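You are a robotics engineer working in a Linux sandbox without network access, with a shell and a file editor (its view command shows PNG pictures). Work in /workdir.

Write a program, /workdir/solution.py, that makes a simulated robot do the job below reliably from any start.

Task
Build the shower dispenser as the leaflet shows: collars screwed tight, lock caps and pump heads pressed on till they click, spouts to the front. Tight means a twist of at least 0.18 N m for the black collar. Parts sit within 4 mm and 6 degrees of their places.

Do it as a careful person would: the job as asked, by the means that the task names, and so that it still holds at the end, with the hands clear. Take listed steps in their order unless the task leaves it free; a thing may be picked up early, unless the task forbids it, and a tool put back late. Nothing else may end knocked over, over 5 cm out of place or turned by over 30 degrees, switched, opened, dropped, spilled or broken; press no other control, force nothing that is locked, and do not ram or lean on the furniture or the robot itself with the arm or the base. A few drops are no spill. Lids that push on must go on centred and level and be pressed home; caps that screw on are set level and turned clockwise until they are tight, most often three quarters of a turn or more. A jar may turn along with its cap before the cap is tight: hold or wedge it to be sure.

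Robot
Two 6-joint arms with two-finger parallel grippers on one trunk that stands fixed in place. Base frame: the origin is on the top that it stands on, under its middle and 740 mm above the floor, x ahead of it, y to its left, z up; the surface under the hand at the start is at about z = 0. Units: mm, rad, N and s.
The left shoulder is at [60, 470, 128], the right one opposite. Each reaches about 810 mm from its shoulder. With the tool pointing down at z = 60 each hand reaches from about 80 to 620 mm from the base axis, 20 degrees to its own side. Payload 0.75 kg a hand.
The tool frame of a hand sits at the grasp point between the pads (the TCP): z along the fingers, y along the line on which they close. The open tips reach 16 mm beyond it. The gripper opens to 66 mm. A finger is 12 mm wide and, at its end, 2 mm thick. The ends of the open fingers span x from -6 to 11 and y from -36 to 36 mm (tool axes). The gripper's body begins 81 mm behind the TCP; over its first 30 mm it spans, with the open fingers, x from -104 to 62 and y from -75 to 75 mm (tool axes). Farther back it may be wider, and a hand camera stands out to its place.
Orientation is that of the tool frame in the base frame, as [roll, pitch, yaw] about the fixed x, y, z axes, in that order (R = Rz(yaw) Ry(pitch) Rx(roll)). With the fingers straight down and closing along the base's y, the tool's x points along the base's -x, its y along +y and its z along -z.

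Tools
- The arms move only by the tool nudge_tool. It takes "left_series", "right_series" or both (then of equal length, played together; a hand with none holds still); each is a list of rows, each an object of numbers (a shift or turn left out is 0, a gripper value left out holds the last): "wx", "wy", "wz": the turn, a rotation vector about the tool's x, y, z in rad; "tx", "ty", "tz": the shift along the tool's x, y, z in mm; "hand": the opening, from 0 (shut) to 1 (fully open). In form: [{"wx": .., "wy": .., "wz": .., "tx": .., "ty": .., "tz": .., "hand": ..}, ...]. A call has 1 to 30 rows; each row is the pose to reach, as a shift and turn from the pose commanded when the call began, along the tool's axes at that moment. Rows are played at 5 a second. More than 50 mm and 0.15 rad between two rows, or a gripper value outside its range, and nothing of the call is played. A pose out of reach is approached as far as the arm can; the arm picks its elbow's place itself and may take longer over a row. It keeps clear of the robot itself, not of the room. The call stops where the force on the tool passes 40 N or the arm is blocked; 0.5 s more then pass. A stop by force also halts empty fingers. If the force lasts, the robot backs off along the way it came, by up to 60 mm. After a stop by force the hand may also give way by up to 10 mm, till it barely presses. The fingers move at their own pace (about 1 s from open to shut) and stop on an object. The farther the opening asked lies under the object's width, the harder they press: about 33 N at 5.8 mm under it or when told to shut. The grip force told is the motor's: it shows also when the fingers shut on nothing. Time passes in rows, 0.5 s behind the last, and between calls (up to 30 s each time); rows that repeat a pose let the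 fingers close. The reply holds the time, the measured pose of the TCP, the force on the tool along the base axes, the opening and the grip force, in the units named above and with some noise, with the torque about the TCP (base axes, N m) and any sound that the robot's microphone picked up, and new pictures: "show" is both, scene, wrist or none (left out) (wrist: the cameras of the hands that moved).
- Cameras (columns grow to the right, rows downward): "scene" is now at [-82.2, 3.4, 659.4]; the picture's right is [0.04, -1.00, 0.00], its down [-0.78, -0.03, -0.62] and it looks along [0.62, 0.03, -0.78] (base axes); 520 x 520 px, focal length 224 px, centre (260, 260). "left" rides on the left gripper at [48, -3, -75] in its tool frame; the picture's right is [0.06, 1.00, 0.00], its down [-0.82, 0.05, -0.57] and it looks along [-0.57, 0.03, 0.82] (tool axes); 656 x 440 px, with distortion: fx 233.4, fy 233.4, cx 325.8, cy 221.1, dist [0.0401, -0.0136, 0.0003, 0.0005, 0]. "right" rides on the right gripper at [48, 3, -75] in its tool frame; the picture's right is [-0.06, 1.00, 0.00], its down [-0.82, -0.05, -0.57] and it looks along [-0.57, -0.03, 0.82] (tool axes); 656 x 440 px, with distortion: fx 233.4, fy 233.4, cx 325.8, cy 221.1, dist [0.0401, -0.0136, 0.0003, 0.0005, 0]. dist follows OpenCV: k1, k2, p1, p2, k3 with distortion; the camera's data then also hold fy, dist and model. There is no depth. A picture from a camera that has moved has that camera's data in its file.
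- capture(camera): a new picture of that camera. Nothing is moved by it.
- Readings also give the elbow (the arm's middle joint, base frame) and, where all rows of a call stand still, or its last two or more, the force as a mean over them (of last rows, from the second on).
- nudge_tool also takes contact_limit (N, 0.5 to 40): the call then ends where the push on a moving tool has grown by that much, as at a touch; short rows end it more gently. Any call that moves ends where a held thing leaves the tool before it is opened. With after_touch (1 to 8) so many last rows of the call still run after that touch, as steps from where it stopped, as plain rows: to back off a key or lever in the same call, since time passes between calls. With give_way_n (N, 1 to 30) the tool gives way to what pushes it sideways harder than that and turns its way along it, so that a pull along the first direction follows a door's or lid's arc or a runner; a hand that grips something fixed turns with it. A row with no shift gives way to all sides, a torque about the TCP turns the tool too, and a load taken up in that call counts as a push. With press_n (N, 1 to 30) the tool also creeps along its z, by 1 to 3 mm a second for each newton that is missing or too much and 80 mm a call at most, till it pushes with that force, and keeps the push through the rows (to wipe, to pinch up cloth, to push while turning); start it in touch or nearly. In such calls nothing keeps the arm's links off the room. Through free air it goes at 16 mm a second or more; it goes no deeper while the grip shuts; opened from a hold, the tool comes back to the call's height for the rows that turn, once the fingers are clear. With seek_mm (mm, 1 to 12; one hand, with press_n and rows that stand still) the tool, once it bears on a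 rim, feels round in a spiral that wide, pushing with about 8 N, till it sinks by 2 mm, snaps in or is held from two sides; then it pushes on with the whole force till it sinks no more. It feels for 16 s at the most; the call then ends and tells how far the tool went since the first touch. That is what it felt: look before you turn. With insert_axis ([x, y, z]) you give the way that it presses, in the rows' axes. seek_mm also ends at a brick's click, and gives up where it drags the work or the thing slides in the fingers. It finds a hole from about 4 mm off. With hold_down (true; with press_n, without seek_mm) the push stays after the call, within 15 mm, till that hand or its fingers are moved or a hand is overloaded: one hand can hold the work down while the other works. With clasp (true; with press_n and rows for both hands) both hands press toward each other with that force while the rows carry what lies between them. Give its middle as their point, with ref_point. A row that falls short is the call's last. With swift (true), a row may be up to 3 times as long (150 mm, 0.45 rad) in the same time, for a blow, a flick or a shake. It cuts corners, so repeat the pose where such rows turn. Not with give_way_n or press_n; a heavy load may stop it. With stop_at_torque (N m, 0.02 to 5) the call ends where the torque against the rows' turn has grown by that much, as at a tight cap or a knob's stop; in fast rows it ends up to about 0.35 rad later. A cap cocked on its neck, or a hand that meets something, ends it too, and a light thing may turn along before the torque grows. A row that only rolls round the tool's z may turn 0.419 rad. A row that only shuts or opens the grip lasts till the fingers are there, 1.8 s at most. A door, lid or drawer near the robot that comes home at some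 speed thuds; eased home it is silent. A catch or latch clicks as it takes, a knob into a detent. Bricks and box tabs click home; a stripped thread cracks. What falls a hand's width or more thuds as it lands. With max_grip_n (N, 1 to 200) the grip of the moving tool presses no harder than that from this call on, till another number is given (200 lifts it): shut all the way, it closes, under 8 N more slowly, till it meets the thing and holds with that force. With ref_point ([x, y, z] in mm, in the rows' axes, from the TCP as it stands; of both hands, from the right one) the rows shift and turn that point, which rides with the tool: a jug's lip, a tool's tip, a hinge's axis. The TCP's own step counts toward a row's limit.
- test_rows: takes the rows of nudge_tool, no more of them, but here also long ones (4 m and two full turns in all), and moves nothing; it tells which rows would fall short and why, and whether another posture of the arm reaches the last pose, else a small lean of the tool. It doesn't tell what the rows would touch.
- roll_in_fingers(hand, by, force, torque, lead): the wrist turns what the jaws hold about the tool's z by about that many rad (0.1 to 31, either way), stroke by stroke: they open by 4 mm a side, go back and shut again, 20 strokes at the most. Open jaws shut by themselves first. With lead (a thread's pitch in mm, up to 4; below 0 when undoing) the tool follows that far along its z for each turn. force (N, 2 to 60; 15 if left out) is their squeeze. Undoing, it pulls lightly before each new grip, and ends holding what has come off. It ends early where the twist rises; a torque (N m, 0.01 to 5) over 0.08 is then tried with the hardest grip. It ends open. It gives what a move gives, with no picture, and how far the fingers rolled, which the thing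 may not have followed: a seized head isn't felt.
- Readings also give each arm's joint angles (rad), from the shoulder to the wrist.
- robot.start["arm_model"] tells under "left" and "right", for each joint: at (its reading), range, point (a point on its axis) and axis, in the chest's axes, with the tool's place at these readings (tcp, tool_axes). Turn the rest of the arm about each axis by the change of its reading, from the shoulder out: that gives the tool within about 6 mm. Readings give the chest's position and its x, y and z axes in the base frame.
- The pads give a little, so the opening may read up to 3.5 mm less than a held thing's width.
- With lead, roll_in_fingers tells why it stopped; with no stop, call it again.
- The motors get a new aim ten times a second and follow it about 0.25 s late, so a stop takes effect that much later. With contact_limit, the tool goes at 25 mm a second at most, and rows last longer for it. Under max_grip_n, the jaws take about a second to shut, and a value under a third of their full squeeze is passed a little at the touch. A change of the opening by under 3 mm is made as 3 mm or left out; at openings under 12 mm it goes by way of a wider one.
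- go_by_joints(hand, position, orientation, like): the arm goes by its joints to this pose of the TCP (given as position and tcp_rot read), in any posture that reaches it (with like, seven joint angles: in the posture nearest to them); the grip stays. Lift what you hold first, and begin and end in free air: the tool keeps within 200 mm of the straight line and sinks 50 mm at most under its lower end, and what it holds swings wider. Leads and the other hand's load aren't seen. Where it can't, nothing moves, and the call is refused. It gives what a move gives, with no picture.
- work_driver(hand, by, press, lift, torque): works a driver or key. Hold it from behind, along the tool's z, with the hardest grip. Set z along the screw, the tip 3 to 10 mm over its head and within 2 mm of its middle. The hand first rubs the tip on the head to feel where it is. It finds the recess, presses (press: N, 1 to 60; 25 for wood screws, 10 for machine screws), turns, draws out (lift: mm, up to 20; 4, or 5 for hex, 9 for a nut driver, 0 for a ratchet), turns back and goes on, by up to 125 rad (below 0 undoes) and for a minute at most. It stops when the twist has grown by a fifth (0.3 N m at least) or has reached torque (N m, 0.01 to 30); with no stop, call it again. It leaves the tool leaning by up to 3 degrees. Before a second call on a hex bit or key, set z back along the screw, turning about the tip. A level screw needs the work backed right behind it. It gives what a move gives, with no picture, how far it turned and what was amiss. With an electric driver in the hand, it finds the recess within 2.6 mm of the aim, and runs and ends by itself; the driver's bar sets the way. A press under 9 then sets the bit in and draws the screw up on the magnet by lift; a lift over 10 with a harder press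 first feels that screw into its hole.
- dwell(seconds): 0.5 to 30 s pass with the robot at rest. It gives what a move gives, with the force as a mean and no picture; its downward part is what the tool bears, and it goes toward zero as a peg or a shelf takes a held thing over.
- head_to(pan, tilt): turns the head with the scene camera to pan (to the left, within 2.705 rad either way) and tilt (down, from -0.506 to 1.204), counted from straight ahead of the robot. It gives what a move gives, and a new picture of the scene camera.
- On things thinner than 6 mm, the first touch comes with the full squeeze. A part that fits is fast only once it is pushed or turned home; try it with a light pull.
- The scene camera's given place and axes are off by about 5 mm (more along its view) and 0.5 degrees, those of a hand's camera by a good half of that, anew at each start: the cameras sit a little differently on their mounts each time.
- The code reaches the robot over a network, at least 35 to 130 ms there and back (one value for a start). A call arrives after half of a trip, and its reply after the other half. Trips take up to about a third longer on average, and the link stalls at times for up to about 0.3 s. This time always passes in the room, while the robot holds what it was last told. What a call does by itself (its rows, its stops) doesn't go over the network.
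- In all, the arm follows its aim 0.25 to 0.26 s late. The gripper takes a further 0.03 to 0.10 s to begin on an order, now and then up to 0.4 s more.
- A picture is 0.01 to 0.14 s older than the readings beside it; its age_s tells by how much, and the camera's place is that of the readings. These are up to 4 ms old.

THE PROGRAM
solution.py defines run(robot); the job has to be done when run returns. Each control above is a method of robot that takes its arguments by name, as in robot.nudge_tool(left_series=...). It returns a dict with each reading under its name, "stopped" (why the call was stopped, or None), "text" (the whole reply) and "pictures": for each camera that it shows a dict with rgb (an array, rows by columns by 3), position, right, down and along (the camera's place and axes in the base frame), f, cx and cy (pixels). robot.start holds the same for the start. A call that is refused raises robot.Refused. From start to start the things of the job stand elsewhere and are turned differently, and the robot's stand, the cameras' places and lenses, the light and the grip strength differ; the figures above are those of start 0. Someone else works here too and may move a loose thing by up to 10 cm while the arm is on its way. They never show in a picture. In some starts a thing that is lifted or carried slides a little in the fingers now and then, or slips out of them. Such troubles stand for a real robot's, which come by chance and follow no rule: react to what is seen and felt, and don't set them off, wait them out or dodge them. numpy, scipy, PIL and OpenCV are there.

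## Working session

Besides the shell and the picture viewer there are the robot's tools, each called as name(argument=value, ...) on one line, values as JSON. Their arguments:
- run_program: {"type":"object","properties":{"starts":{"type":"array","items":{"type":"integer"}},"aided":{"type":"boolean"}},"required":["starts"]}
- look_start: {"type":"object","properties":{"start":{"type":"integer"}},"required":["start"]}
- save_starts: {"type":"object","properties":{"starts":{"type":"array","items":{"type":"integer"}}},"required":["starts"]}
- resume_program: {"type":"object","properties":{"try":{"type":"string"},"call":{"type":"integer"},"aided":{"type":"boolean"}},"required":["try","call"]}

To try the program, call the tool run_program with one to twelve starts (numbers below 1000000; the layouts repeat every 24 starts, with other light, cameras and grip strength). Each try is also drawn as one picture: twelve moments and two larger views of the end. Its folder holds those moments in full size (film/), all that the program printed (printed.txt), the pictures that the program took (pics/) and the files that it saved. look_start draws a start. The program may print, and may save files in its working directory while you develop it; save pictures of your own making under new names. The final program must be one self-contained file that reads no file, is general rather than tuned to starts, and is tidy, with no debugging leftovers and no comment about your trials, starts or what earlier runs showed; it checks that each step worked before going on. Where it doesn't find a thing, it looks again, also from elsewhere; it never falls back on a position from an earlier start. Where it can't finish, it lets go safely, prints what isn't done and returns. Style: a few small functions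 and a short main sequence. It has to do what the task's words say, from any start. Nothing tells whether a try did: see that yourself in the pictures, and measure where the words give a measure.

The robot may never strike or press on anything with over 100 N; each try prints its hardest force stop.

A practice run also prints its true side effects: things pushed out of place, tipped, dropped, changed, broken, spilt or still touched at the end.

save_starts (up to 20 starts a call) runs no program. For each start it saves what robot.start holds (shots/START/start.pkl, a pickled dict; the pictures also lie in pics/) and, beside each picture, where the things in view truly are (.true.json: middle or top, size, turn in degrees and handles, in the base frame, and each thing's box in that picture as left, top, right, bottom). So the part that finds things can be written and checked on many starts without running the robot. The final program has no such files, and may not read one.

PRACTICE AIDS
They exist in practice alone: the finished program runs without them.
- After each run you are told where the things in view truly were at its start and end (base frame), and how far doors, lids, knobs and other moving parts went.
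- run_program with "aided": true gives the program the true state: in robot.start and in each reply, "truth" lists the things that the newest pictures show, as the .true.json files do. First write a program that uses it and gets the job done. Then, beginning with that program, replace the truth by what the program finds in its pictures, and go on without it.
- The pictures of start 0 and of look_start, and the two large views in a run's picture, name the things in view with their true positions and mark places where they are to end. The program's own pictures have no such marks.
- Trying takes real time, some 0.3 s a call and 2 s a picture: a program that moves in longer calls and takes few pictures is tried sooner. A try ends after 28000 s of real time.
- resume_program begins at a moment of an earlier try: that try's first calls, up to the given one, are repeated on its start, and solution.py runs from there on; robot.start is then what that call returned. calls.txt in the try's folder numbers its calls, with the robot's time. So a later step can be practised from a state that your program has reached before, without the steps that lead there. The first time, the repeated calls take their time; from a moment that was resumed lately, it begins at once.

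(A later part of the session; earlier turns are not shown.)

```bash
cd /workdir && wc -l src/* && cat src/a_geom.py src/c_arm.py
```

```text
  140 src/a_geom.py
  177 src/b_vision.py
  248 src/c_arm.py
   92 src/d_parts.py
   65 src/e_find.py
   88 src/f_plan.py
  143 src/g_bench.py
  273 src/h_job.py
  106 src/z_hooks.py
 1332 total
"""Builds the shower dispenser: finds each part, fits its outline in the hand cameras, and sets it in place.

Lengths are in mm and angles in rad. A pose is a 4 x 4 matrix in the robot's base frame.
"""
import copy
import itertools
from dataclasses import dataclass, replace
from functools import cached_property

import cv2
import numpy as np
from numpy.linalg import inv, norm
from scipy.optimize import least_squares
from scipy.spatial import ConvexHull
from scipy.spatial.transform import Rotation


class Trouble(Exception):
    """A step that did not work out."""


# ---------------------------------------------------------------- geometry

def frame(shift=(0, 0, 0), turn=(0, 0, 0)):
    pose = np.eye(4)
    pose[:3, :3] = cv2.Rodrigues(np.array(turn, float))[0]
    pose[:3, 3] = shift
    return pose


def upright(x, y, z=0.0, yaw=0.0):
    return frame((x, y, z), (0, 0, yaw))


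def raised(pose, height):
    return upright(0, 0, height) @ pose


def twist(pose):
    """The shift and the rotation vector of a pose."""
    return np.r_[pose[:3, 3], Rotation.from_matrix(pose[:3, :3]).as_rotvec()]


def gap(pose, goal):
    """The shift and the turn, along the base axes, that lead from a pose to the goal."""
    return np.r_[goal[:3, 3] - pose[:3, 3], twist(goal @ inv(pose))[3:]]


def shifted(pose, step):
    moved = frame(turn=step[3:]) @ pose
    moved[:3, 3] = pose[:3, 3] + step[:3]
    return moved


def yaw_of(pose):
    return np.arctan2(pose[1, 0] - pose[0, 1], pose[0, 0] + pose[1, 1])


def lean_of(pose):
    return np.arccos(np.clip(pose[2, 2], -1, 1))


def wrap(angle, period=2 * np.pi):
    return (angle + period / 2) % period - period / 2


def apply(pose, points):
    return np.asarray(points, float) @ pose[:3, :3].T + pose[:3, 3]


def grid(area, step):
    return np.array([(x, y, 0) for x in np.arange(*area[0], step) for y in np.arange(*area[1], step)])


class Solid:
    """A convex body: corners, face planes, and edges with the normals of the two faces that meet in each.

    Lines are further edges that show from above; a body may be lines alone. Bores run through it along z,
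    each given by its y and its radius.
    """

    def __init__(self, points=(), lines=(), bores=()):
        self.points, self.planes = np.reshape(points, (-1, 3)).astype(float), np.zeros((0, 4))
        self.bores = [(frame((0, y, self.points[:, 2].max())), radius, np.ptp(self.points[:, 2])) for y, radius in bores]
        self.edges, self.normals = np.zeros((0, 2), int), np.zeros((0, 2, 3))
        if len(points):
            hull = ConvexHull(self.points)
            normals = hull.equations[:, :3]
            rows = np.array([(face[k - 1], face[k - 2], i, j) for i, face in enumerate(hull.simplices)
                             for k, j in enumerate(hull.neighbors[i]) if i < j and normals[i] @ normals[j] < 0.9999])
            self.planes, self.edges, self.normals = np.unique(hull.equations.round(5), axis=0), rows[:, :2], normals[rows[:, 2:]]
        for line in [*lines, *(apply(top, circle(radius, 0)) for top, radius, _ in self.bores)]:
            self.edges = np.vstack([self.edges, len(self.points) + np.arange(len(line) - 1)[:, None] + (0, 1)])
            self.normals = np.vstack([self.normals, np.tile([[0, 0, 1], [0, 0, -1]], (len(line) - 1, 1, 1))])
            self.points = np.vstack([self.points, line])

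    def moved(self, pose):
        other = copy.copy(self)
        other.points = apply(pose, self.points)
        other.normals = self.normals @ pose[:3, :3].T
        other.planes = self.planes @ inv(pose)
        other.bores = [(pose @ top, radius, depth) for top, radius, depth in self.bores]
        return other

    def distance(self, points):
        return (points @ self.planes[:, :3].T + self.planes[:, 3]).max(-1)

    def hides(self, eye, points, margin=0.7):
        if not len(self.planes):
            return np.zeros(len(points), bool)
        rate = (points - eye) @ self.planes[:, :3].T + 1e-9
        meets = (margin - self.planes[:, 3] - self.planes[:, :3] @ eye) / rate
        hidden = np.where(rate < 0, meets, 0).max(1) < np.where(rate > 0, meets, 1).min(1).clip(max=1)
        for top, radius, depth in self.bores:
            start, ends = apply(inv(top), eye), apply(inv(top), points)
            shares = (np.array([0 * ends[:, 2], ends[:, 2].clip(-depth)]) - start[2]) / (ends[:, 2] - start[2] + 1e-9)
            hidden &= norm(start[:2] + shares[..., None] * (ends - start)[:, :2], axis=2).max(0) > radius - margin
        return hidden


def circle(radius, z, y=0.0):
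    return [(radius * np.cos(a), y + radius * np.sin(a), z) for a in np.linspace(0, 2 * np.pi, 29)]


def rounded_square(half, radius, z):
    corner = [(half - radius + radius * np.cos(a), half - radius + radius * np.sin(a), z) for a in np.linspace(0, np.pi / 2, 4)]
    return [point for k in range(4) for point in apply(upright(0, 0, 0, k * np.pi / 2), corner)]


def lathe(*profile, y=0.0, bore=None):
    """A round solid from (radius, height) pairs, and the radius of its bore if it has one."""
    return Solid([p for radius, z in profile for p in circle(radius, z, y)], bores=[(y, bore)] if bore else ())


def block(x, y, z, bores=()):
    return Solid(list(itertools.product(x, y, z)), bores=bores)


def placed(solids, pose):
    return [solid.moved(pose) for solid in solids]


# ---------------------------------------------------------------- arms

OPEN = 66.0
REACH = 596.0
STIFFNESS = np.array([43, 265, 227, 10, 37, 10]) * 1000.0
MOUNTS = {"left": frame((47.7, -3.1, -75.3), (-0.4902, -0.4616, 1.4601)),
          "right": frame((47.7, 3.1, -75.3), (-0.4691, -0.4982, 1.5746))}
FINGER = [(-1.1, 0, 16), (8.6, 0, 16), (8.6, 2, 16), (-1.1, 2, 16), (18.6, 24.3, -34.6), (-31, 8, -62), (-31, 30, -62),
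          (0, 30, -66), (19, 5.5, -34.6)]
KNUCKLE = [(x, y, z) for y in (7, 27) for x, z in ((24.5, -44), (26, -64), (-20, -64), (17, -33))]
FINGER_LINES = [[(-2.1, 0.3, 13.3), (-21.1, 5.6, -37.9)], [(0.8, 0, 16), (6.6, 0, 16)], [(9.1, 3.1, 13.5), (16.6, 19.8, -24.5)]]


def both_fingers(points, width):
    return [(np.array(points) + (0, width / 2, 0)) * (1, side, 1) for side in (1, -1)]


def pointing(point, heading, tilt=0.0):
    """A tool pose with the fingers down, swung toward the heading by the tilt; the camera is on the near side."""
    return upright(*point, heading) @ frame(turn=(0, np.pi - tilt, 0))


class Arm:
    """One arm. Its joints are: swing, shoulder, elbow, forearm roll, wrist bend and tool roll.

    The readings are off by joint offsets and a shift, which are learnt from pictures of the dispenser's base.
    """

    def __init__(self, robot, side):
        self.robot, self.side = robot, side
        model = robot.start["arm_model"][side]
        chest = np.eye(4)
        chest[:3] = np.c_[np.transpose(robot.start["chest axes"]), robot.start["chest position"]]
        shoulder, elbow, wrist, tcp = np.array([*(model["point"][k] for k in (1, 3, 5)), model["tcp"]])
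        self.root = chest @ frame(shoulder)
        self.shoulder = self.root[:3, 3]
        self.links = norm(elbow - shoulder), norm(wrist - elbow), norm(tcp - wrist)
        self.errors, self.sightings, self.mount = np.zeros(9), [], MOUNTS[side]
        self.way, self.trim = np.zeros(6), np.zeros((2, 6))
        tool = frame(tcp, Rotation.from_matrix(np.transpose(model["tool_axes"])).as_rotvec())
        joints = self.unchain(chest @ tool)
        self.signs = np.sign((np.delete(model["axis"], 2, 0) @ chest[:3, :3].T * self.chain(joints)[1][3:].T).sum(1))
        self.zeros = joints - self.signs * np.delete(model["at"], 2)
        self.load, self.held, self.sounds = None, np.eye(4), ""
        self.read(robot.start)
        self.aim, self.lost = self.joints, True

    def chain(self, joints):
        """The tool's pose at these joint angles, and its rate of change with each."""
        pose, axes, points = self.root, [], []
        for angle, axis, length in zip(joints, (2, 1, 1, 2, 1, 2), (0, *self.links[:2], 0, self.links[2], 0)):
            axes.append(pose[:3, axis])
            points.append(pose[:3, 3])
            pose = pose @ frame(turn=angle * np.eye(3)[axis]) @ frame((0, 0, length))
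        return pose, np.c_[np.cross(axes, pose[:3, 3] - np.array(points)), axes].T

    def unchain(self, pose):
        upper, fore, hand = self.links
        pose = inv(self.root) @ pose
        x, y, z = apply(pose, (0, 0, -hand))
        elbow = np.arccos(np.clip((x * x + y * y + z * z - upper ** 2 - fore ** 2) / (2 * upper * fore), -1, 1))
        shoulder = np.arctan2(np.hypot(x, y), z) - np.arctan2(fore * np.sin(elbow), upper + fore * np.cos(elbow))
        swing = np.arctan2(y, x)
        r = inv(upright(0, 0, 0, swing) @ frame(turn=(0, shoulder + elbow, 0))) @ pose
        return np.array([swing, shoulder, elbow, np.arctan2(r[1, 2], r[0, 2]), lean_of(r), np.arctan2(r[2, 1], -r[2, 0])])

    def pose_at(self, joints, errors):
        return frame(errors[6:]) @ self.chain(joints + errors[:6])[0]

    def joints_for(self, pose):
        return self.unchain(frame(-self.errors[6:]) @ pose) - self.errors[:6]

    @property
    def pose(self):
        return self.pose_at(self.joints, self.errors)

    def span(self, pose):
        """How far the wrist is from the shoulder at this tool pose."""
        return norm(apply(pose, (0, 0, -self.links[2])) - self.shoulder - self.errors[6:])

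    def within_reach(self, pose):
        """The pose, with the tool leant outward as far as the arm needs to get there."""
        axis = np.cross(pose[:3, 3] - self.shoulder, (0, 0, 1))
        for _ in range(200):
            if self.span(pose) <= REACH:
                return pose
            pose = shifted(pose, np.r_[0, 0, 0, 0.005 * axis / norm(axis)])
        raise Trouble(f"the {self.side} arm cannot reach that far")

    def read(self, reply):
        """Takes in a reply. The joint readings are coarse, so they are refined with the pose reading."""
        joints = self.zeros + self.signs * np.delete(reply[self.side + "_joint angles"], 2)
        pose, rates = self.chain(joints)
        told = frame(reply[self.side + "_position"], Rotation.from_euler("xyz", reply[self.side + "_tcp_rot"]).as_rotvec())
        weighted = rates.T * np.repeat([1e-4, 1.0], 3)
        self.joints = joints + np.linalg.solve(weighted @ rates + np.eye(6), weighted @ gap(pose, told))
        self.width, self.reply = reply[self.side + "_width"], reply
        self.sounds += reply.get("heard", "")
        if self.load:
            self.load.pose = self.pose @ self.held

    def lag(self, joints, way):
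        """How far the command has to lead each joint against friction and sag, as it moves the given way."""
        lever = -self.chain(joints)[1][2] / 1000
        ahead = np.array([2.8, 9.6 - 27.7 * lever[1] + 33.3 * lever[4], 1.3, 2.9, 2.1, 3.0]) / 1000 + self.trim[0]
        behind = np.array([-2.8, 3.7 - 102 * lever[1] + 66.5 * lever[4], -13.5, -2.9, -4.4 - 19.5 * lever[4], -3.0]) / 1000 + self.trim[1]
        return (ahead * (1 + way) + behind * (1 - way)) / 2

    def rows(self, aims):
        """Rows that lead through the commanded joint angles, each within the limits of a step."""
        path, last = [], self.aim
        for aim in aims:
            step = gap(self.chain(last)[0], self.chain(aim)[0])
            count = int(max(norm(step[:3]) / 42, norm(step[3:]) / 0.13)) + 1
            path += [last + (aim - last) * (k + 1) / count for k in range(count)]
            last = aim
        return path

    def play(self, aims, opening=None, **limits):
        """Sends commanded joint angles to the arm; tells whether it got through them all."""
        path = self.rows(aims)
        for first in range(0, len(path), 30):
            origin, part = inv(self.chain(self.aim)[0]), path[first:first + 30]
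            series = [dict(zip(("tx", "ty", "tz", "wx", "wy", "wz"), twist(origin @ self.chain(aim)[0]).tolist())) for aim in part]
            for row in series if opening is not None else ():
                row["hand"] = min(1.0, opening / OPEN)
            self.read(self.robot.nudge_tool(**{self.side + "_series": series}, **limits))
            self.aim = part[-1]
            if self.reply["stopped"] or "out of reach" in self.reply["text"]:
                self.aim, self.lost = self.joints, True
                if self.load and self.width < self.load.kind.width - 6:
                    raise Trouble(f"the {self.load.kind.name} slipped out of the fingers")
                return False
        return True

    def follow(self, path, push=0.0, free=True, **options):
        """Goes through joint angles, bearing down with the push (N). In free air the lag's trim is learnt."""
        last, aims, self.way = self.joints, [], np.zeros(6)
        for joints in path:
            self.way = np.clip(self.way + (joints - last) / 0.0015, -1, 1)
            aims.append(joints + self.lag(joints, self.way) - push * self.chain(joints)[1][2] / STIFFNESS)
            last = joints
        done = self.play(aims, **options)
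        if done and free and not self.lost:
            driven = np.array([self.way == 1, self.way == -1])
            self.trim += driven * (0.4 * np.clip(last - self.joints, -0.005, 0.005) - 0.25 * self.trim)
        return done

    def path(self, start, goal, pace=35.0):
        """Joint angles along a straight way, at most pace mm apart, easing in and out while the wrist turns evenly."""
        ends = np.array([self.joints_for(start), self.joints_for(goal)])
        length = max(norm(gap(start, goal)[:3]) / pace, np.abs(ends[1] - ends[0]).max() / 0.13)
        path = []
        for time in np.linspace(0, 1, int(1.5 * length) + 4)[1:]:
            share = time * time * (3 - 2 * time)
            pose = self.pose_at((1 - share, share) @ ends, self.errors)
            point = (1 - share) * start[:3, 3] + share * goal[:3, 3]
            swings = [np.arctan2(*(p - self.shoulder)[1::-1]) for p in (pose[:3, 3], point)]
            path.append(self.joints_for(self.within_reach(shifted(pose, np.r_[point - pose[:3, 3], 0, 0, swings[1] - swings[0]]))))
        return path

    def plumb(self, start, rise, pace=8.0):
        """Joint angles along a way straight up or down."""
        times = np.linspace(0, 1, int(1.5 * abs(rise) / pace) + 3)[1:]
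        return [self.joints_for(self.within_reach(raised(start, rise * t * t * (3 - 2 * t)))) for t in times]

    def rates(self, point):
        """How a point of the tool shifts, and the tool turns, with each joint."""
        pose, rates = self.chain(self.joints + self.errors[:6])
        return np.vstack([rates[:3] + np.cross(rates[3:].T, pose[:3, :3] @ point).T, rates[3:]])

    def arc(self, point):
        """How the shoulder alone moves a point of the tool, for each mm that it sinks."""
        rate = self.rates(point)[:3, 1]
        return rate / -rate[2]

    def dip(self, depth):
        """Lowers the hand by the shoulder alone, as the jerks of the other joints would throw it sideways."""
        self.way[1] = 1
        start = self.joints[1] + self.lag(self.joints, self.way)[1]
        turns = np.linspace(0, -depth / self.rates((0, 0, 0))[2, 1], 8)[1:]
        return self.play([np.r_[self.aim[0], start + turn, self.aim[2:]] for turn in turns])

    def go(self, path):
        """A move through free air."""
        if not self.follow(path):
            raise Trouble(f"the {self.side} arm was stopped: {self.reply['stopped']}")

    def settle(self, goal, point=(0, 0, 0), within=0.5, turn=0.01, tries=4):
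        """Brings a point of the tool to where the goal has it; the light wrist joints take the finest steps."""
        goal = self.within_reach(goal)
        for _ in range(tries):
            miss = gap(self.pose @ frame(point), goal @ frame(point))
            if norm(miss[:2]) < within and abs(miss[2]) < 3 * within and norm(miss[3:]) < turn:
                return
            step = self.joints_for(goal) - self.joints
            if np.abs(step).max() < 0.03:
                weights = np.array([1, 1, 0.33, *[within / turn] * 3])
                used = (np.abs(step) > 0.0035) | (np.arange(6) > 2)
                step = np.linalg.lstsq(weights[:, None] * self.rates(point) * used, weights * miss, rcond=None)[0]
            self.follow([self.joints + share * step for share in (0.5, 0.85, 1)])

    def regain(self):
        """Tells the arm its command afresh, in free air, after a call that left it unknown."""
        if self.lost:
            aim = self.joints + self.lag(self.joints, self.way)
            pose = self.chain(aim)[0]
            self.read(self.robot.go_by_joints(hand=self.side, position=pose[:3, 3].tolist(), like=self.reply[self.side + "_joint angles"],
                                              orientation=Rotation.from_matrix(pose[:3, :3]).as_euler("xyz").tolist()))
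            self.aim, self.lost = aim, False

    def grip(self, opening):
        self.play([self.aim], opening)

    def view(self, picture, joints):
        tool = self.pose_at(joints, self.errors)
        fingers = [Solid(points) for piece in (FINGER, KNUCKLE) for points in both_fingers(piece, self.width)]
        return View(picture, tool @ self.mount, placed(fingers, tool))

    def look(self):
        self.play([self.aim], show="wrist")
        return self.view(self.reply["pictures"][self.side], self.joints)

    def find_mount(self, pictures):
        """Fixes the camera's place on the hand from the open fingers' edges in these pictures."""
        lines = [Solid(lines=both_fingers(line, self.width)) for line in FINGER_LINES]
        drawn = MOUNTS[self.side]
        fits = [Fit(View(picture, drawn), lines, drawn, (4, 4, 4, 0.003, 0.003, 0.003)) for picture in pictures]
        step = np.median([fit.step for fit in fits if fit.match > 0.6] or [np.zeros(6)], axis=0)
        self.mount = drawn @ inv(frame(step[:3], step[3:]))

    def learn(self, joints, view, fit, pivot):
        """Refines the joint offsets with a view, taken at these joints, in which the base was fitted about the pivot."""
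        noise = fit.covariance + np.diag(np.array([0.6, 0.6, 0.6, 0.003, 0.003, 0.003]) ** 2)
        self.sightings.append((joints, inv(pivot) @ fit.move @ pivot, inv(pivot) @ view.pose, pivot, inv(np.linalg.cholesky(noise))))
        self.calibrate()

    def calibrate(self):
        spread = np.array([0.04, 0.03, 0.03, 0.03, 0.04, 0.04, 12, 12, 5])

        def misses(errors):
            seen = [weights @ twist(inv(pivot) @ self.pose_at(joints, errors) @ self.mount @ inv(camera) @ move)
                    for joints, move, camera, pivot, weights in self.sightings]
            return np.r_[np.ravel(seen), errors / spread]

        self.errors = least_squares(misses, self.errors, loss="soft_l1", x_scale=spread).x
```

```bash
cd /workdir && cat src/h_job.py
```

```text
# ---------------------------------------------------------------- handling parts

ATTEMPTS = 7
GAP = 4.5           # over a rim, at which a part is lined up
NUDGES = ((0, 0), (0, 0), (0.9, 0), (-0.9, 0), (0, 0.8), (0, -0.8), (1.8, 0), (-1.8, 0))
PITCH = 3.0
TIGHT = 300.0       # N mm at the roll joint, whose friction takes up to 80 of them


def take(bench, part, goal):
    """Looks at a part till its pose is sure, grips it in a way that suits the goal, and lifts it."""
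    kind = part.kind
    for _ in range(5):
        plan = (best_plan(bench.arms, kind, part.pose, goal, bench.solids(part))
                or best_plan(bench.arms, kind, part.pose, goal, bench.solids(part, sure=True)))
        if plan is None:
            return None
        arm, before = plan.arm, part.pose
        bench.park(but=arm)
        bench.travel(arm, raised(part.pose @ plan.grip, HOVER))
        bench.locate(arm.look(), part)
        change, tool = gap(before, part.pose), part.pose @ plan.grip
        if norm(change[:3]) < 8 and norm(change[3:]) < 0.15 and crowding(arm, tool, kind.opening, bench.solids(part, sure=True)) < np.inf:
            break
    else:
        raise Trouble(f"the {kind.name} does not keep still")
    reach_for(arm, kind, tool)
    arm.grip(0)
    if not kind.width - 4.5 < arm.width < kind.width + 2:
        raise Trouble(f"the fingers did not close on the {kind.name}")
    if kind.stand and part.pose[2, 3] > kind.rest / 2:
        bench.stands[kind] = placed(kind.stand, part.pose)
    part.source = part.pose
    arm.load, arm.held = part, inv(arm.pose) @ part.pose
    arm.held[1, 3] -= apply(arm.held, kind.tips)[1]
    arm.go(arm.plumb(arm.pose, kind.lift))
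    if not in_hand(arm, arm.look(), bench.solids(part)):
        arm.follow(arm.plumb(arm.pose, -kind.lift), free=False)
        let_go(arm, kind)
        raise Trouble(f"the {kind.name} does not lie in the fingers as it should")
    return plan


def reach_for(arm, kind, tool):
    """From above a part, lowers the opened fingers around it."""
    above = raised(tool, kind.top - kind.tips[2] + 3)
    arm.grip(kind.opening)
    arm.go(arm.path(arm.pose, above, 10))
    arm.settle(above, (0, 0, 10), within=0.7, turn=0.02)
    arm.go(arm.plumb(above, tool[2, 3] - above[2, 3], 5))
    arm.settle(tool, (0, 0, 10), within=0.5, turn=0.02, tries=2)


def let_go(arm, kind):
    """Eases off, opens the fingers and rises clear."""
    arm.load = None
    arm.follow([arm.joints] * 2, free=False)
    arm.grip(kind.opening)
    arm.go(arm.plumb(arm.pose, HOVER))
    arm.regain()
    arm.grip(OPEN)


def in_hand(arm, view, hiders):
    """Updates the pose of the held part, which may have slid between the pads; tells whether the view shows it."""
    part, across, axis = arm.load, arm.pose[:3, 1], arm.load.pose[:3, 2]
    pivot = frame(apply(arm.pose, (2, 0, 9)), Rotation.from_matrix(np.c_[np.cross(across, axis), across, axis]).as_rotvec())
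    spin = 0.04 if part.kind.period and len(part.kind.headings) > 2 else 0.003
    spreads = (1.2, 0.25, 1.2, 0.003, 0.01, spin), (3, 0.25, 3, 0.003, 0.05, 2 * spin)
    near, far = (Fit(view, part.solids, pivot, spread, hiders, view.paint(part.kind)) for spread in spreads)
    fit = far if far.match > near.match + 0.08 else near
    if fit.match < 0.35 or fit.fill < 0.18:
        return False
    part.pose = fit.move @ part.pose
    arm.held = inv(arm.pose) @ part.pose
    return True


def line_up(bench, arm, host, offset, height, bias):
    """Brings the held part to a height over its place, going by the hand's view; gives the tool's pose at that place."""
    part = arm.load
    for _ in range(4):
        view = arm.look()
        in_hand(arm, view, [solid for thing in bench.built for solid in thing.solids])
        goal = upright(*bias) @ (bench.seat(view, part, host, offset) if host else offset)
        above = upright(*(-GAP * arm.arc(arm.held[:3, 3])[:2]), height) @ goal
        miss = gap(part.pose, above)
        arm.settle(above @ inv(arm.held), arm.held[:3, 3], within=0.4, turn=0.008)
        if norm(miss[:2]) < 1.2 and abs(miss[2]) < 3 and norm(miss[3:]) < 0.03:
            break
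    return goal @ inv(arm.held)


def lower(arm, tool, floor):
    """Sinks in short steps toward a height over the tool pose, and gives the height at which the tool stands then."""
    arm.sounds = ""
    done = arm.dip(GAP + 3)
    height = arm.pose[2, 3] - tool[2, 3]
    while done and height > floor + 1.5 and "snap" not in arm.sounds:
        aim = max(height - 6, floor)
        done = arm.follow([arm.joints_for(raised(tool, h)) for h in np.linspace(height, aim, 5)[1:]], 2 * (aim < 3), free=False)
        before, height = height, arm.pose[2, 3] - tool[2, 3]
        done = done and before - height > 1
    return height


def press(arm, tool):
    """Bears down harder and harder till the part clicks; tells whether it did."""
    for push in (6, 11, 15, 19, 23):
        here = raised(tool, arm.pose[2, 3] - tool[2, 3] - 1)
        if "snap" in arm.sounds or not arm.follow([arm.joints_for(here)] * 3, push, free=False):
            break
    return "snap" in arm.sounds


def pass_rim(bench, arm, host, offset, rim, floor):
    """Lowers the held part past a rim; tells whether it got down to the floor, both being heights over its place.

    Where it catches, it is lifted and tried again a little to the side. The camera judges distance worst, so
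    a touch that comes too early or too late also shifts the next try along the line of sight.
    """
    kind, error = arm.load.kind, 0.0
    for along, across in NUDGES:
        sight = (arm.pose @ arm.mount)[:3, 3] - arm.load.pose[:3, 3]
        bias = sight * error / sight[2] + apply(upright(0, 0, 0, np.arctan2(sight[1], sight[0])), (along, across, 0))
        tool = line_up(bench, arm, host, offset, rim + GAP, bias)
        left = lower(arm, tool, floor)
        if left < rim + 1.5 and press(arm, tool) if host and kind.snap else left < max(floor, 0) + kind.slack:
            return True
        error += (left - rim) * (1.5 < abs(left - rim) < 6)
        arm.follow(arm.plumb(arm.pose, rim + GAP + 3 - arm.pose[2, 3] + tool[2, 3]), free=False)
        arm.regain()
    return False


def put(bench, arm, host, offset):
    """Sets the held part into its place at an offset from the host, or with no host onto the table, and lets go."""
    part, kind = arm.load, arm.load.kind
    stages = kind.stages if host else ((0, kind.stages[0][1] if offset[2, 3] > 3 else 4),)
    bench.travel(arm, raised(host.pose @ offset if host else offset, stages[0][1] + 10) @ inv(arm.held))
    for (x, rim), floor in zip(stages, [*(rim + GAP for _, rim in stages[1:]), -2]):
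        if not pass_rim(bench, arm, host, offset @ upright(x, 0), rim, floor):
            arm.go(arm.plumb(arm.pose, stages[0][1] - rim + 5))
            raise Trouble(f"the {kind.name} does not go into its place")
    let_go(arm, kind)
    part.pose = host.pose @ offset if host else offset


def inspect(bench, arm, part):
    """Checks and updates the pose of a part on the dispenser by the hand's view; gives the move to where it shows."""
    view, kind = arm.look(), part.kind
    move = bench.register(view)
    view.pose, view.hiders = inv(move) @ view.pose, placed(view.hiders, inv(move))
    fit = Fit(view, part.solids, part.pose, (1, 1, 1.5, 0.01, 0.01, 0.04 if kind.period else 1e-4), bench.solids(part), view.paint(kind))
    if fit.match < 0.3 or fit.fill < 0.35:
        raise Trouble(f"the {kind.name} is not seen in its place")
    part.pose = fit.move @ part.pose
    return move


def turn_down(arm, tool):
    """Turns the collar between the fingers clockwise, stroke by stroke, till it resists; gives the angle that it took."""
    turned = 0.0

    def roll_to(angle):
        joints = arm.joints_for(raised(tool, -0.7 - min(turned, 4 * np.pi) * PITCH / (2 * np.pi)))
        rolls = np.linspace(arm.joints[5], angle, 2 + int(abs(angle - arm.joints[5]) / 0.11))[1:]
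        if not arm.follow([np.r_[joints[:5], roll] for roll in rolls], 3 * (arm.width < COLLAR.width + 2), free=False):
            raise Trouble(f"the {arm.side} hand was stopped while turning a collar")
        return STIFFNESS[5] * (arm.aim[5] - arm.joints[5])

    for _ in range(6):
        arm.grip(COLLAR.opening)
        roll_to(-2.3)
        arm.grip(0)
        torque = 0.0
        while arm.joints[5] < 2.3 and arm.width > COLLAR.width - 2.5:
            before = arm.joints[5]
            torque = roll_to(before + (0.22 if torque < 0.6 * TIGHT else 0.1))
            turned += arm.joints[5] - before
            if torque > TIGHT:
                return turned
    raise Trouble("a collar does not get tight")


def screw(bench, collar):
    """Screws a collar that sits on its neck tight."""
    plan = best_plan(bench.arms, replace(COLLAR, tilts=(0,), stages=((0, 8),)), collar.pose, collar.pose, bench.solids(collar))
    if plan is None:
        raise Trouble("no hand can turn a collar")
    arm = plan.arm
    bench.park(but=arm)
    bench.travel(arm, raised(collar.pose @ plan.grip, HOVER + 15))
    tool = inspect(bench, arm, collar) @ upright(*collar.pose[:3, 3], yaw_of(collar.pose)) @ plan.grip
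    reach_for(arm, COLLAR, tool)
    turn_down(arm, tool)
    let_go(arm, COLLAR)
    collar.pose = raised(collar.pose, -2 * PITCH)
    inspect(bench, arm, collar)


def recover(bench, part):
    """After a mishap, sets down what a hand still holds, and brings the hands clear."""
    for arm in bench.arms:
        if arm.load and arm.width > part.kind.width - 6:
            put(bench, arm, None, part.source)
        elif arm.load:
            arm.load = None
            fell_back = norm(gap(part.source, part.pose)[:2]) < 10
            part.pose = part.source if fell_back else upright(*part.pose[:2, 3], 0, yaw_of(part.pose))
        if arm.width < OPEN - 3:
            let_go(arm, part.kind)
        arm.regain()


def move_part(bench, part, host, offset):
    """Takes a part to its place, or else to a spot on the table from which the next grip can; tells which it was."""
    plan = take(bench, part, host.pose @ offset)
    if plan:
        put(bench, plan.arm, host, offset @ plan.spin)
        inspect(bench, plan.arm, part)
        return True
    for x, y in bench.free_spots():
        plan = take(bench, part, upright(x, y))
        if plan:
            put(bench, plan.arm, None, upright(x, y) @ plan.spin)
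            return False
    raise Trouble(f"no hand can get at the {part.kind.name}")


def install(bench, kind, host, offset):
    """Puts a part of the kind in its place at an offset from the host, trying anew after a mishap."""
    goal, trouble = host.pose @ offset, f"the {kind.name} is not found"
    for _ in range(ATTEMPTS):
        parts = [thing for thing in bench.loose if thing.kind is kind]
        if not parts:
            bench.survey()
            continue
        part = min(parts, key=lambda thing: norm(gap(thing.pose, goal)[:2]))
        try:
            if move_part(bench, part, host, offset):
                bench.fasten(part, host)
                return part
        except Trouble as mishap:
            trouble = mishap
            recover(bench, part)
    raise Trouble(trouble)


def build(bench):
    bench.survey()
    for arm in reversed(bench.arms):
        bench.calibrate(arm)
    base = bench.built[0]
    bottles = [install(bench, BOTTLES[colour], base, upright(0, y, 6)) for colour, y in reversed(POCKETS.items())]
    for colour, y in POCKETS.items():
        install(bench, PLATES[colour], base, upright(-34.4, y, 6))
    install(bench, BAR, base, upright(0, 0, 87.7))
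    for y in POSTS:
        install(bench, CAP, base, upright(0, y, 95.7))
    pumps = [install(bench, PUMP, bottle, upright(0, 0, 106)) for bottle in reversed(bottles)]
    for pump in pumps:
        screw(bench, install(bench, COLLAR, pump, upright(0, 0, -6)))
    for pump in pumps:
        install(bench, HEAD, pump, upright(0, 0, 24, yaw_of(base.pose) - yaw_of(pump.pose)))


def run(robot):
    bench = Bench(robot)
    build(bench)
    bench.park()
```

```bash
cd /workdir && cat src/d_parts.py src/e_find.py src/f_plan.py
```

```text
# ---------------------------------------------------------------- the things and their shapes

@dataclass(eq=False)
class Kind:
    """A shape, with its origin in the middle of the face that it stands on, and how it is found and handled."""
    name: str
    solids: list                    # the first is its main body
    tone: tuple                     # against the table, as logarithms: brightness, red over green, blue over green
    period: float = 0.0             # the least turn after which it looks the same; 0 if it is round
    shade: float = 0.35             # how much its brightness counts
    bare: float = 1.0               # how much of the table around it is bare
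    rest: float = 0.0               # how high its origin lies where it is laid out
    stand: tuple = ()               # the solids that it lies on there
    tries: tuple = ((0, 0, 0),)     # x, y and yaw, from a rough pose, at which its outline is tried
    tips: tuple = (0, 0, 4)         # where the fingers take it: between them, and at the height of their tips
    width: float = 0.0              # across the grip
    room: float = 6.0               # between it and each open finger
    headings: tuple = tuple(range(0, 360, 15))      # of its grips, in degrees
    tilts: tuple = (-12, 0, 12, 24, 35)
    rises: tuple = (0,)             # of the fingertips over their usual height
    stages: tuple = ()              # x and z, from its place, at which it passes a rim on the way in
    slack: float = 3.5              # how high over its place it may be let go
    snap: bool = False              # whether it has to be pressed home with force

    @property
    def opening(self):
        return self.width + 2 * self.room

    @property
    def lift(self):
        return self.stages[0][1] + 10

    @property
    def top(self):
        return max(solid.points[:, 2].max() for solid in self.solids)


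@dataclass(eq=False)
class Thing:
    kind: Kind
    pose: np.ndarray
    source: np.ndarray = None       # where it was last picked up
    sure: bool = False              # whether a hand's camera has seen it there
    stack: list = None              # once built in: itself and the things that shift with it

    @property
    def solids(self):
        return placed(self.kind.solids, self.pose)


POCKETS = {"green": 80.0, "orange": 0.0, "purple": -80.0}
TONES = {"green": (-0.42, -0.58, -0.34), "orange": (-0.55, 0.52, -0.86), "purple": (-0.92, 0.3, 0.63)}
POSTS = (128.0, -128.0)
HANGERS = (56.0, 0.0, -56.0)
TURNS = [(0, 0, k * np.pi / 8) for k in range(16)]

POCKET = [block((-30.1, 30.1), (-30.1, 30.1), (5.5, 33.3)), block((-41.6, -38.6), (-29.8, 29.8), (5.5, 14.7)),
          *(block((-41.6, -30), (side * 26.8, side * 29.8), (5.5, 23.1)) for side in (1, -1)),
          *(block((-41.6, -38.8), (side * 22.7, side * 27.3), (14.2, 23.1)) for side in (1, -1))]
POST = [lathe((7.9, 5.5), (7.9, 87.7)), lathe((4, 87), (4, 104), (2, 106))]

BASE = Kind("base", [Solid([(x, side * y, z) for side in (1, -1) for xs, y, z in
                            (((-53.7, 45), 150, -2.4), ((-53.7, 45), 150, 5.6), ((-53, 44.3), 149.3, 6.8)) for x in xs]),
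                     *(solid for y in POCKETS.values() for solid in placed(POCKET, upright(0, y))),
                     *(solid for y in POSTS for solid in placed(POST, upright(0, y)))], (-1.5, -0.08, 0.15), 2 * np.pi)
LEAFLET = Kind("leaflet", [block((0, 1), (-215, 215), (0, 305)).moved(frame(turn=(0, 0.53, 0)))], (0.05, -0.03, 0.13), 2 * np.pi,
               shade=0.15, bare=0.3, tries=[(x, y, 0) for x in (-40, 0, 40) for y in (-50, 0, 50)])
RACK = Kind("pump rack", [block((-21.7, 21.7), (-84.5, 84.5), (0, 100.5))], (-0.36, 0.19, -0.35), np.pi)
BOTTLES = {colour: Kind(colour + " bottle",
                        [Solid(rounded_square(25.1, 5.6, 0) + rounded_square(25.1, 5.6, 77.7) + rounded_square(21.4, 3.6, 81.4)),
                         lathe((12, 81), (12, 105), (11, 106), bore=8.4)],
                        tone, np.pi / 2, bare=0.3, tries=TURNS[:4], tips=(0, 0, 86), width=24, room=8, stages=((0, 27.3),))
           for colour, tone in TONES.items()}
PLATES = {colour: Kind(colour + " name plate", [block((-3.5, 3.5), (-26, 26), (0, 36))], tone, 2 * np.pi, bare=0.1, rest=4,
                       stand=[block((-14, 14), (-34, 34), (-4, 10))], tips=(-2.5, 0, 26), width=52, room=2.2, headings=(0,),
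                       tilts=(26, 33), stages=((-1.5, 27.3), (0.2, 17.1))) for colour, tone in TONES.items()}
BAR = Kind("lock bar", [block((-21, 21), (-142.3, 142.3), (0, 8), [*((y, 13.5) for y in POCKETS.values()), *((y, 4.4) for y in POSTS)])],
           (-0.27, -0.01, 0.06), np.pi, shade=0.2, rest=12, stand=[block((-30, 30), (y - 7, y + 7), (-12, 0)) for y in (35, -35)],
           tries=[(0, y, 0) for y in (-70, -35, 0, 35, 70)], tips=(0, 0, -3), width=42, room=5, headings=(90, 270),
           stages=((0, 24.3),), slack=8)
CAP = Kind("lock cap", [lathe((8.9, 0), (8.9, 16.1), (6, 18))], (-1.0, 0.8, -0.16), tips=(0, 0, 4), width=18, rises=(0, 5),
           stages=((0, 10),), snap=True)
PUMP = Kind("pump", [lathe((6.8, 1), (6.8, 23.6)), lathe((12, 0), (12, 1.3)), lathe((3.6, 23), (3.6, 31.8), (2.6, 32.8)),
                     lathe((3, -35.5), (7.4, -28.7), (7.4, 0.5)), lathe((3, -92), (3, -35))], (0.0, -0.03, 0.13), rest=100.2,
            tips=(0, 0, 7), width=13.6, tilts=(0, 12, 24, 35, 43, 50), stages=((0, 92), (0, 33)))
COLLAR = Kind("collar", [lathe((16.2, 0), (16.8, 15.8), (16.1, 18), bore=8)], (-1.35, 0, 0.07), tips=(0, 0, 3), width=32, room=5,
              rises=(0, 6), stages=((0, 38.8), (0, 15), (0, 6.5)))
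HEAD = Kind("pump head", [lathe((9.3, 0), (9.3, 19)), lathe((10.3, 9.8), (10.3, 19.8), (7.5, 20.7), (1, 21)),
                          lathe((3.3, 10), (3.3, 32.5)).moved(frame((0, 0, 15), (0, -np.pi / 2, 0)))], (-0.45, 0.02, 0), 2 * np.pi,
            tries=TURNS, tips=(0, 0, 5), width=20.6, headings=(0, 18, -18, 180, 162, -162), rises=(0, 4), stages=((0, 8.8),), snap=True)


# ---------------------------------------------------------------- finding things in a view

TABLE = ((0, 620), (-640, 640))


def colour_scores(view, kind, pose, shifts):
    """How clearly a patch of the kind's colour and size shows on the table at the pose, for each of the shifts."""
    low, high = kind.solids[0].points.min(0), kind.solids[0].points.max(0)
    spokes = np.vstack([np.diag(high - low) * side for side in (0.46, -0.46)])
    ends = view.project(shifts[:, None] + apply(pose, (low + high) / 2 + spokes))
    middle = ends.mean(1, keepdims=True)
    ellipse = np.linalg.cholesky((ends - middle).transpose(0, 2, 1) @ (ends - middle) / 2 + 0.5 * np.eye(2))
    pattern = np.array(circle(0.45, 0)[:-1:4] + circle(0.85, 0)[:-1:2] + circle(1.8, 0)[:-1])[:, :2]
    tones = view.pick(view.tones, middle + pattern @ ellipse.transpose(0, 2, 1)) - view.table
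    bare = (norm(tones[:, 21:, 1:], axis=2) < 0.075) & (tones[:, 21:, 0] > -0.6)
    tones[..., 0] -= (tones[:, 21:, 0] * bare).sum(1, keepdims=True) / (bare.sum(1, keepdims=True) + 1e-3)
    like = likeness(tones, kind)
    return (like[:, :21].mean(1) - like[:, 21:].mean(1)) * np.minimum(1, bare.mean(1) / kind.bare) * view.inside(middle[:, 0])


def proposals(view, kind, area, known, count):
    """The poses within the area that look most like the kind by colour, and are not behind known solids."""
    body = kind.solids[0].points
    short, long = np.sort(np.ptp(body, axis=0)[:2])
    shifts = grid(area, np.clip(short / 5, 3.5, 15))
    yaws = np.radians(range(-30, 31, 10)) if long > 1.5 * short else [0.0]
    scores = np.array([colour_scores(view, kind, upright(0, 0, kind.rest, yaw), shifts) for yaw in yaws])
    best, found = scores.max(0), []
    while len(found) < count and best.max() > 0.04:
        i = best.argmax()
        pose = upright(*shifts[i, :2], kind.rest, yaws[scores[:, i].argmax()])
        if not any(solid.hides(view.pose[:3, 3], apply(pose, [body.mean(0)]))[0] for solid in [*known, *view.hiders]):
            found.append(pose)
        best[norm(shifts - shifts[i], axis=1) < np.clip(short, 20, 50)] = 0
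    return found


def fit_standing(view, kind, pose, known, close):
    """The best fit of a thing that stands about at the pose, however it is turned, and its pose then."""
    slack = np.clip(np.ptp(kind.solids[0].points, axis=0).max() / 12, 5 if close else 3, 20)
    paint, stand = (view.paint(kind), kind.stand) if close else (None, ())

    def fitted(start, share):
        spread = (slack * share, slack * share, 1.2 if close else 0.7, 0.003, 0.003, 0.11 * share * bool(kind.period) + 1e-4)
        fit = Fit(view, placed(kind.solids, start), start, spread, known + placed(stand, start), paint)
        return fit, fit.move @ start

    _, pose = max((fitted(pose @ upright(x, y, 0, yaw), 1) for x, y, yaw in kind.tries), key=lambda pair: pair[0].match)
    return fitted(pose, 0.4)


def spot(view, kind, known, guess=None):
    """The likeliest pose of such a thing, near the guess if there is one, and how well its outline matches there."""
    close, found = guess is not None, [(0.0, 0.0, None)]
    area = guess[:2, 3:] + (-125, 125) if close else TABLE
    for pose in proposals(view, kind, area, known, 3 if close else 6) + [guess] * close:
        fit, pose = fit_standing(view, kind, pose, known, close)
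        match, colour = fit.match * fit.count / (fit.count + 12), colour_scores(view, kind, pose, np.zeros((1, 3)))[0]
        if colour > 0.05 or norm(kind.tone[1:]) < 0.3:
            far = norm(gap(guess, pose)[:2]) / 120 if close else 0
            score = np.sqrt(max(colour, 0) + 0.1) * (0.15 + match ** 2) * (0.2 + max(fit.fill - fit.spill, 0))
            found.append((score / (1 + far ** 2), match, pose))
    return max(found, key=lambda entry: entry[0])[1:]


# ---------------------------------------------------------------- choosing grips

HOVER = 45.0
ROBOT = [lathe((50, 0), (50, 12)), lathe((40, 0), (40, 500)).moved(frame(turn=(0, -0.25, 0))),
         *(lathe(*profile, y=y).moved(frame((60, 0, 0))) for y in (470, -470)
           for profile in (((100, 0), (100, 20)), ((55, 0), (55, 150))))]
HAND_BOXES = [((-33, 33), (-75, 75), (-81,)), ((-33, 33), (-75, 75), (-120,)), ((44, 68), (-22, 22), (-74, -100)),
              ((-115, -40), (-30, 30), (-95, -147))]
HAND = np.array([(x, y, z) for xs, ys, zs in HAND_BOXES for z in zs
                 for x in np.linspace(*xs, 1 + int(np.ptp(xs) / 10)) for y in np.linspace(*ys, 1 + int(np.ptp(ys) / 10))])


def dots(solids):
    """Points along the edges of solids, a few mm apart."""
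    ends = [solid.points[edge] for solid in solids for edge in solid.edges]
    return np.unique(np.vstack([np.linspace(a, b, 2 + int(norm(b - a) / 6)) for a, b in ends]).round(), axis=0)


FINGER_DOTS = dots([Solid(FINGER), Solid(KNUCKLE)])


def clearances(arm, tool, opening, obstacles, load=np.zeros((0, 3))):
    """How far the hand, the forearm and the points of a load stay from the table and from each obstacle."""
    swing, shoulder = arm.joints_for(tool)[:2]
    elbow = apply(arm.root @ frame(turn=(0, 0, swing)) @ frame(turn=(0, shoulder, 0)), (0, 0, arm.links[0]))
    limb = np.linspace(apply(tool, (0, 0, -arm.links[2])), elbow, 10)
    fine = apply(tool, np.vstack([*both_fingers(FINGER_DOTS, opening), load]))
    points = np.vstack([fine, apply(tool, HAND), limb])
    padding = np.repeat([0, 4, 45], [len(fine), len(HAND), len(limb)])
    return np.array([(points[:, 2] - padding).min(), *((solid.distance(points) - padding).min() for solid in obstacles)])


def strain(arm, tool):
    """How awkward the arm's posture is at a tool pose; infinite where it cannot be taken."""
    _, _, elbow, forearm, bend, roll = arm.joints_for(tool)
    if arm.span(tool) > REACH or elbow > 2.8 or not 0.2 < bend < 2.05 or abs(forearm) > 1.3 or abs(roll) > 2.3:
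        return np.inf
    return 0.3 * roll ** 2 + 0.5 * forearm ** 2 + (max(arm.span(tool) - 565, 0) / 25) ** 2 + (max(0.45 - bend, 0) / 0.2) ** 2


def crowding(arm, tool, opening, obstacles):
    """How cramped the hand is at a tool pose; infinite where it would touch something."""
    gaps = clearances(arm, tool, opening, obstacles)
    return np.inf if gaps.min() < 0.3 else np.sum((np.maximum(12 - gaps[1:], 0) / 6) ** 2)


def grip_on(kind, heading, tilt):
    """The tool's pose in a part's own frame, for a heading and a tilt in degrees."""
    tool = pointing(kind.tips, np.radians(heading), np.radians(tilt)) @ frame((-2.5 if tilt else 0, 0, -9))
    return raised(tool, kind.tips[2] - apply(tool, FINGER)[:, 2].min())


@dataclass
class Plan:
    cost: float
    arm: Arm
    grip: np.ndarray        # the tool in the part's frame
    spin: np.ndarray        # the turn of the part at its goal that leaves it looking the same


def best_plan(arms, kind, start, goal, obstacles):
    """The easiest way for one arm to take a part from the start to the goal, or None."""
    known = {}

    def cached(rate, arm, tool, *more):
        key = rate, arm.side, (tool.round(2) + 0).tobytes()
        if key not in known:
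            known[key] = rate(arm, tool, *more)
        return known[key]

    def posture(arm, tool):
        return strain(arm, tool) + strain(arm, raised(tool, kind.lift))

    spins = [upright(0, 0, 0, yaw) for yaw in np.arange(0, 6.28, kind.period or np.pi / 12)]
    plans = []
    for arm, tilt, heading, rise in itertools.product(arms, kind.tilts, kind.headings, kind.rises):
        grip = raised(grip_on(kind, heading, tilt), rise)
        cost = cached(posture, arm, start @ grip) + (tilt / 20) ** 2 + rise / 2
        plans += [Plan(cost + cached(posture, arm, goal @ spin @ grip), arm, grip, spin) for spin in spins if cost < np.inf]
    best = Plan(np.inf, None, None, None)
    for plan in sorted(plans, key=lambda plan: plan.cost):
        if plan.cost >= best.cost:
            break
        plan.cost += sum(cached(crowding, plan.arm, pose @ plan.grip, kind.opening, obstacles) for pose in (start, goal @ plan.spin))
        best = min(best, plan, key=lambda plan: plan.cost)
    return best if best.arm else None
```

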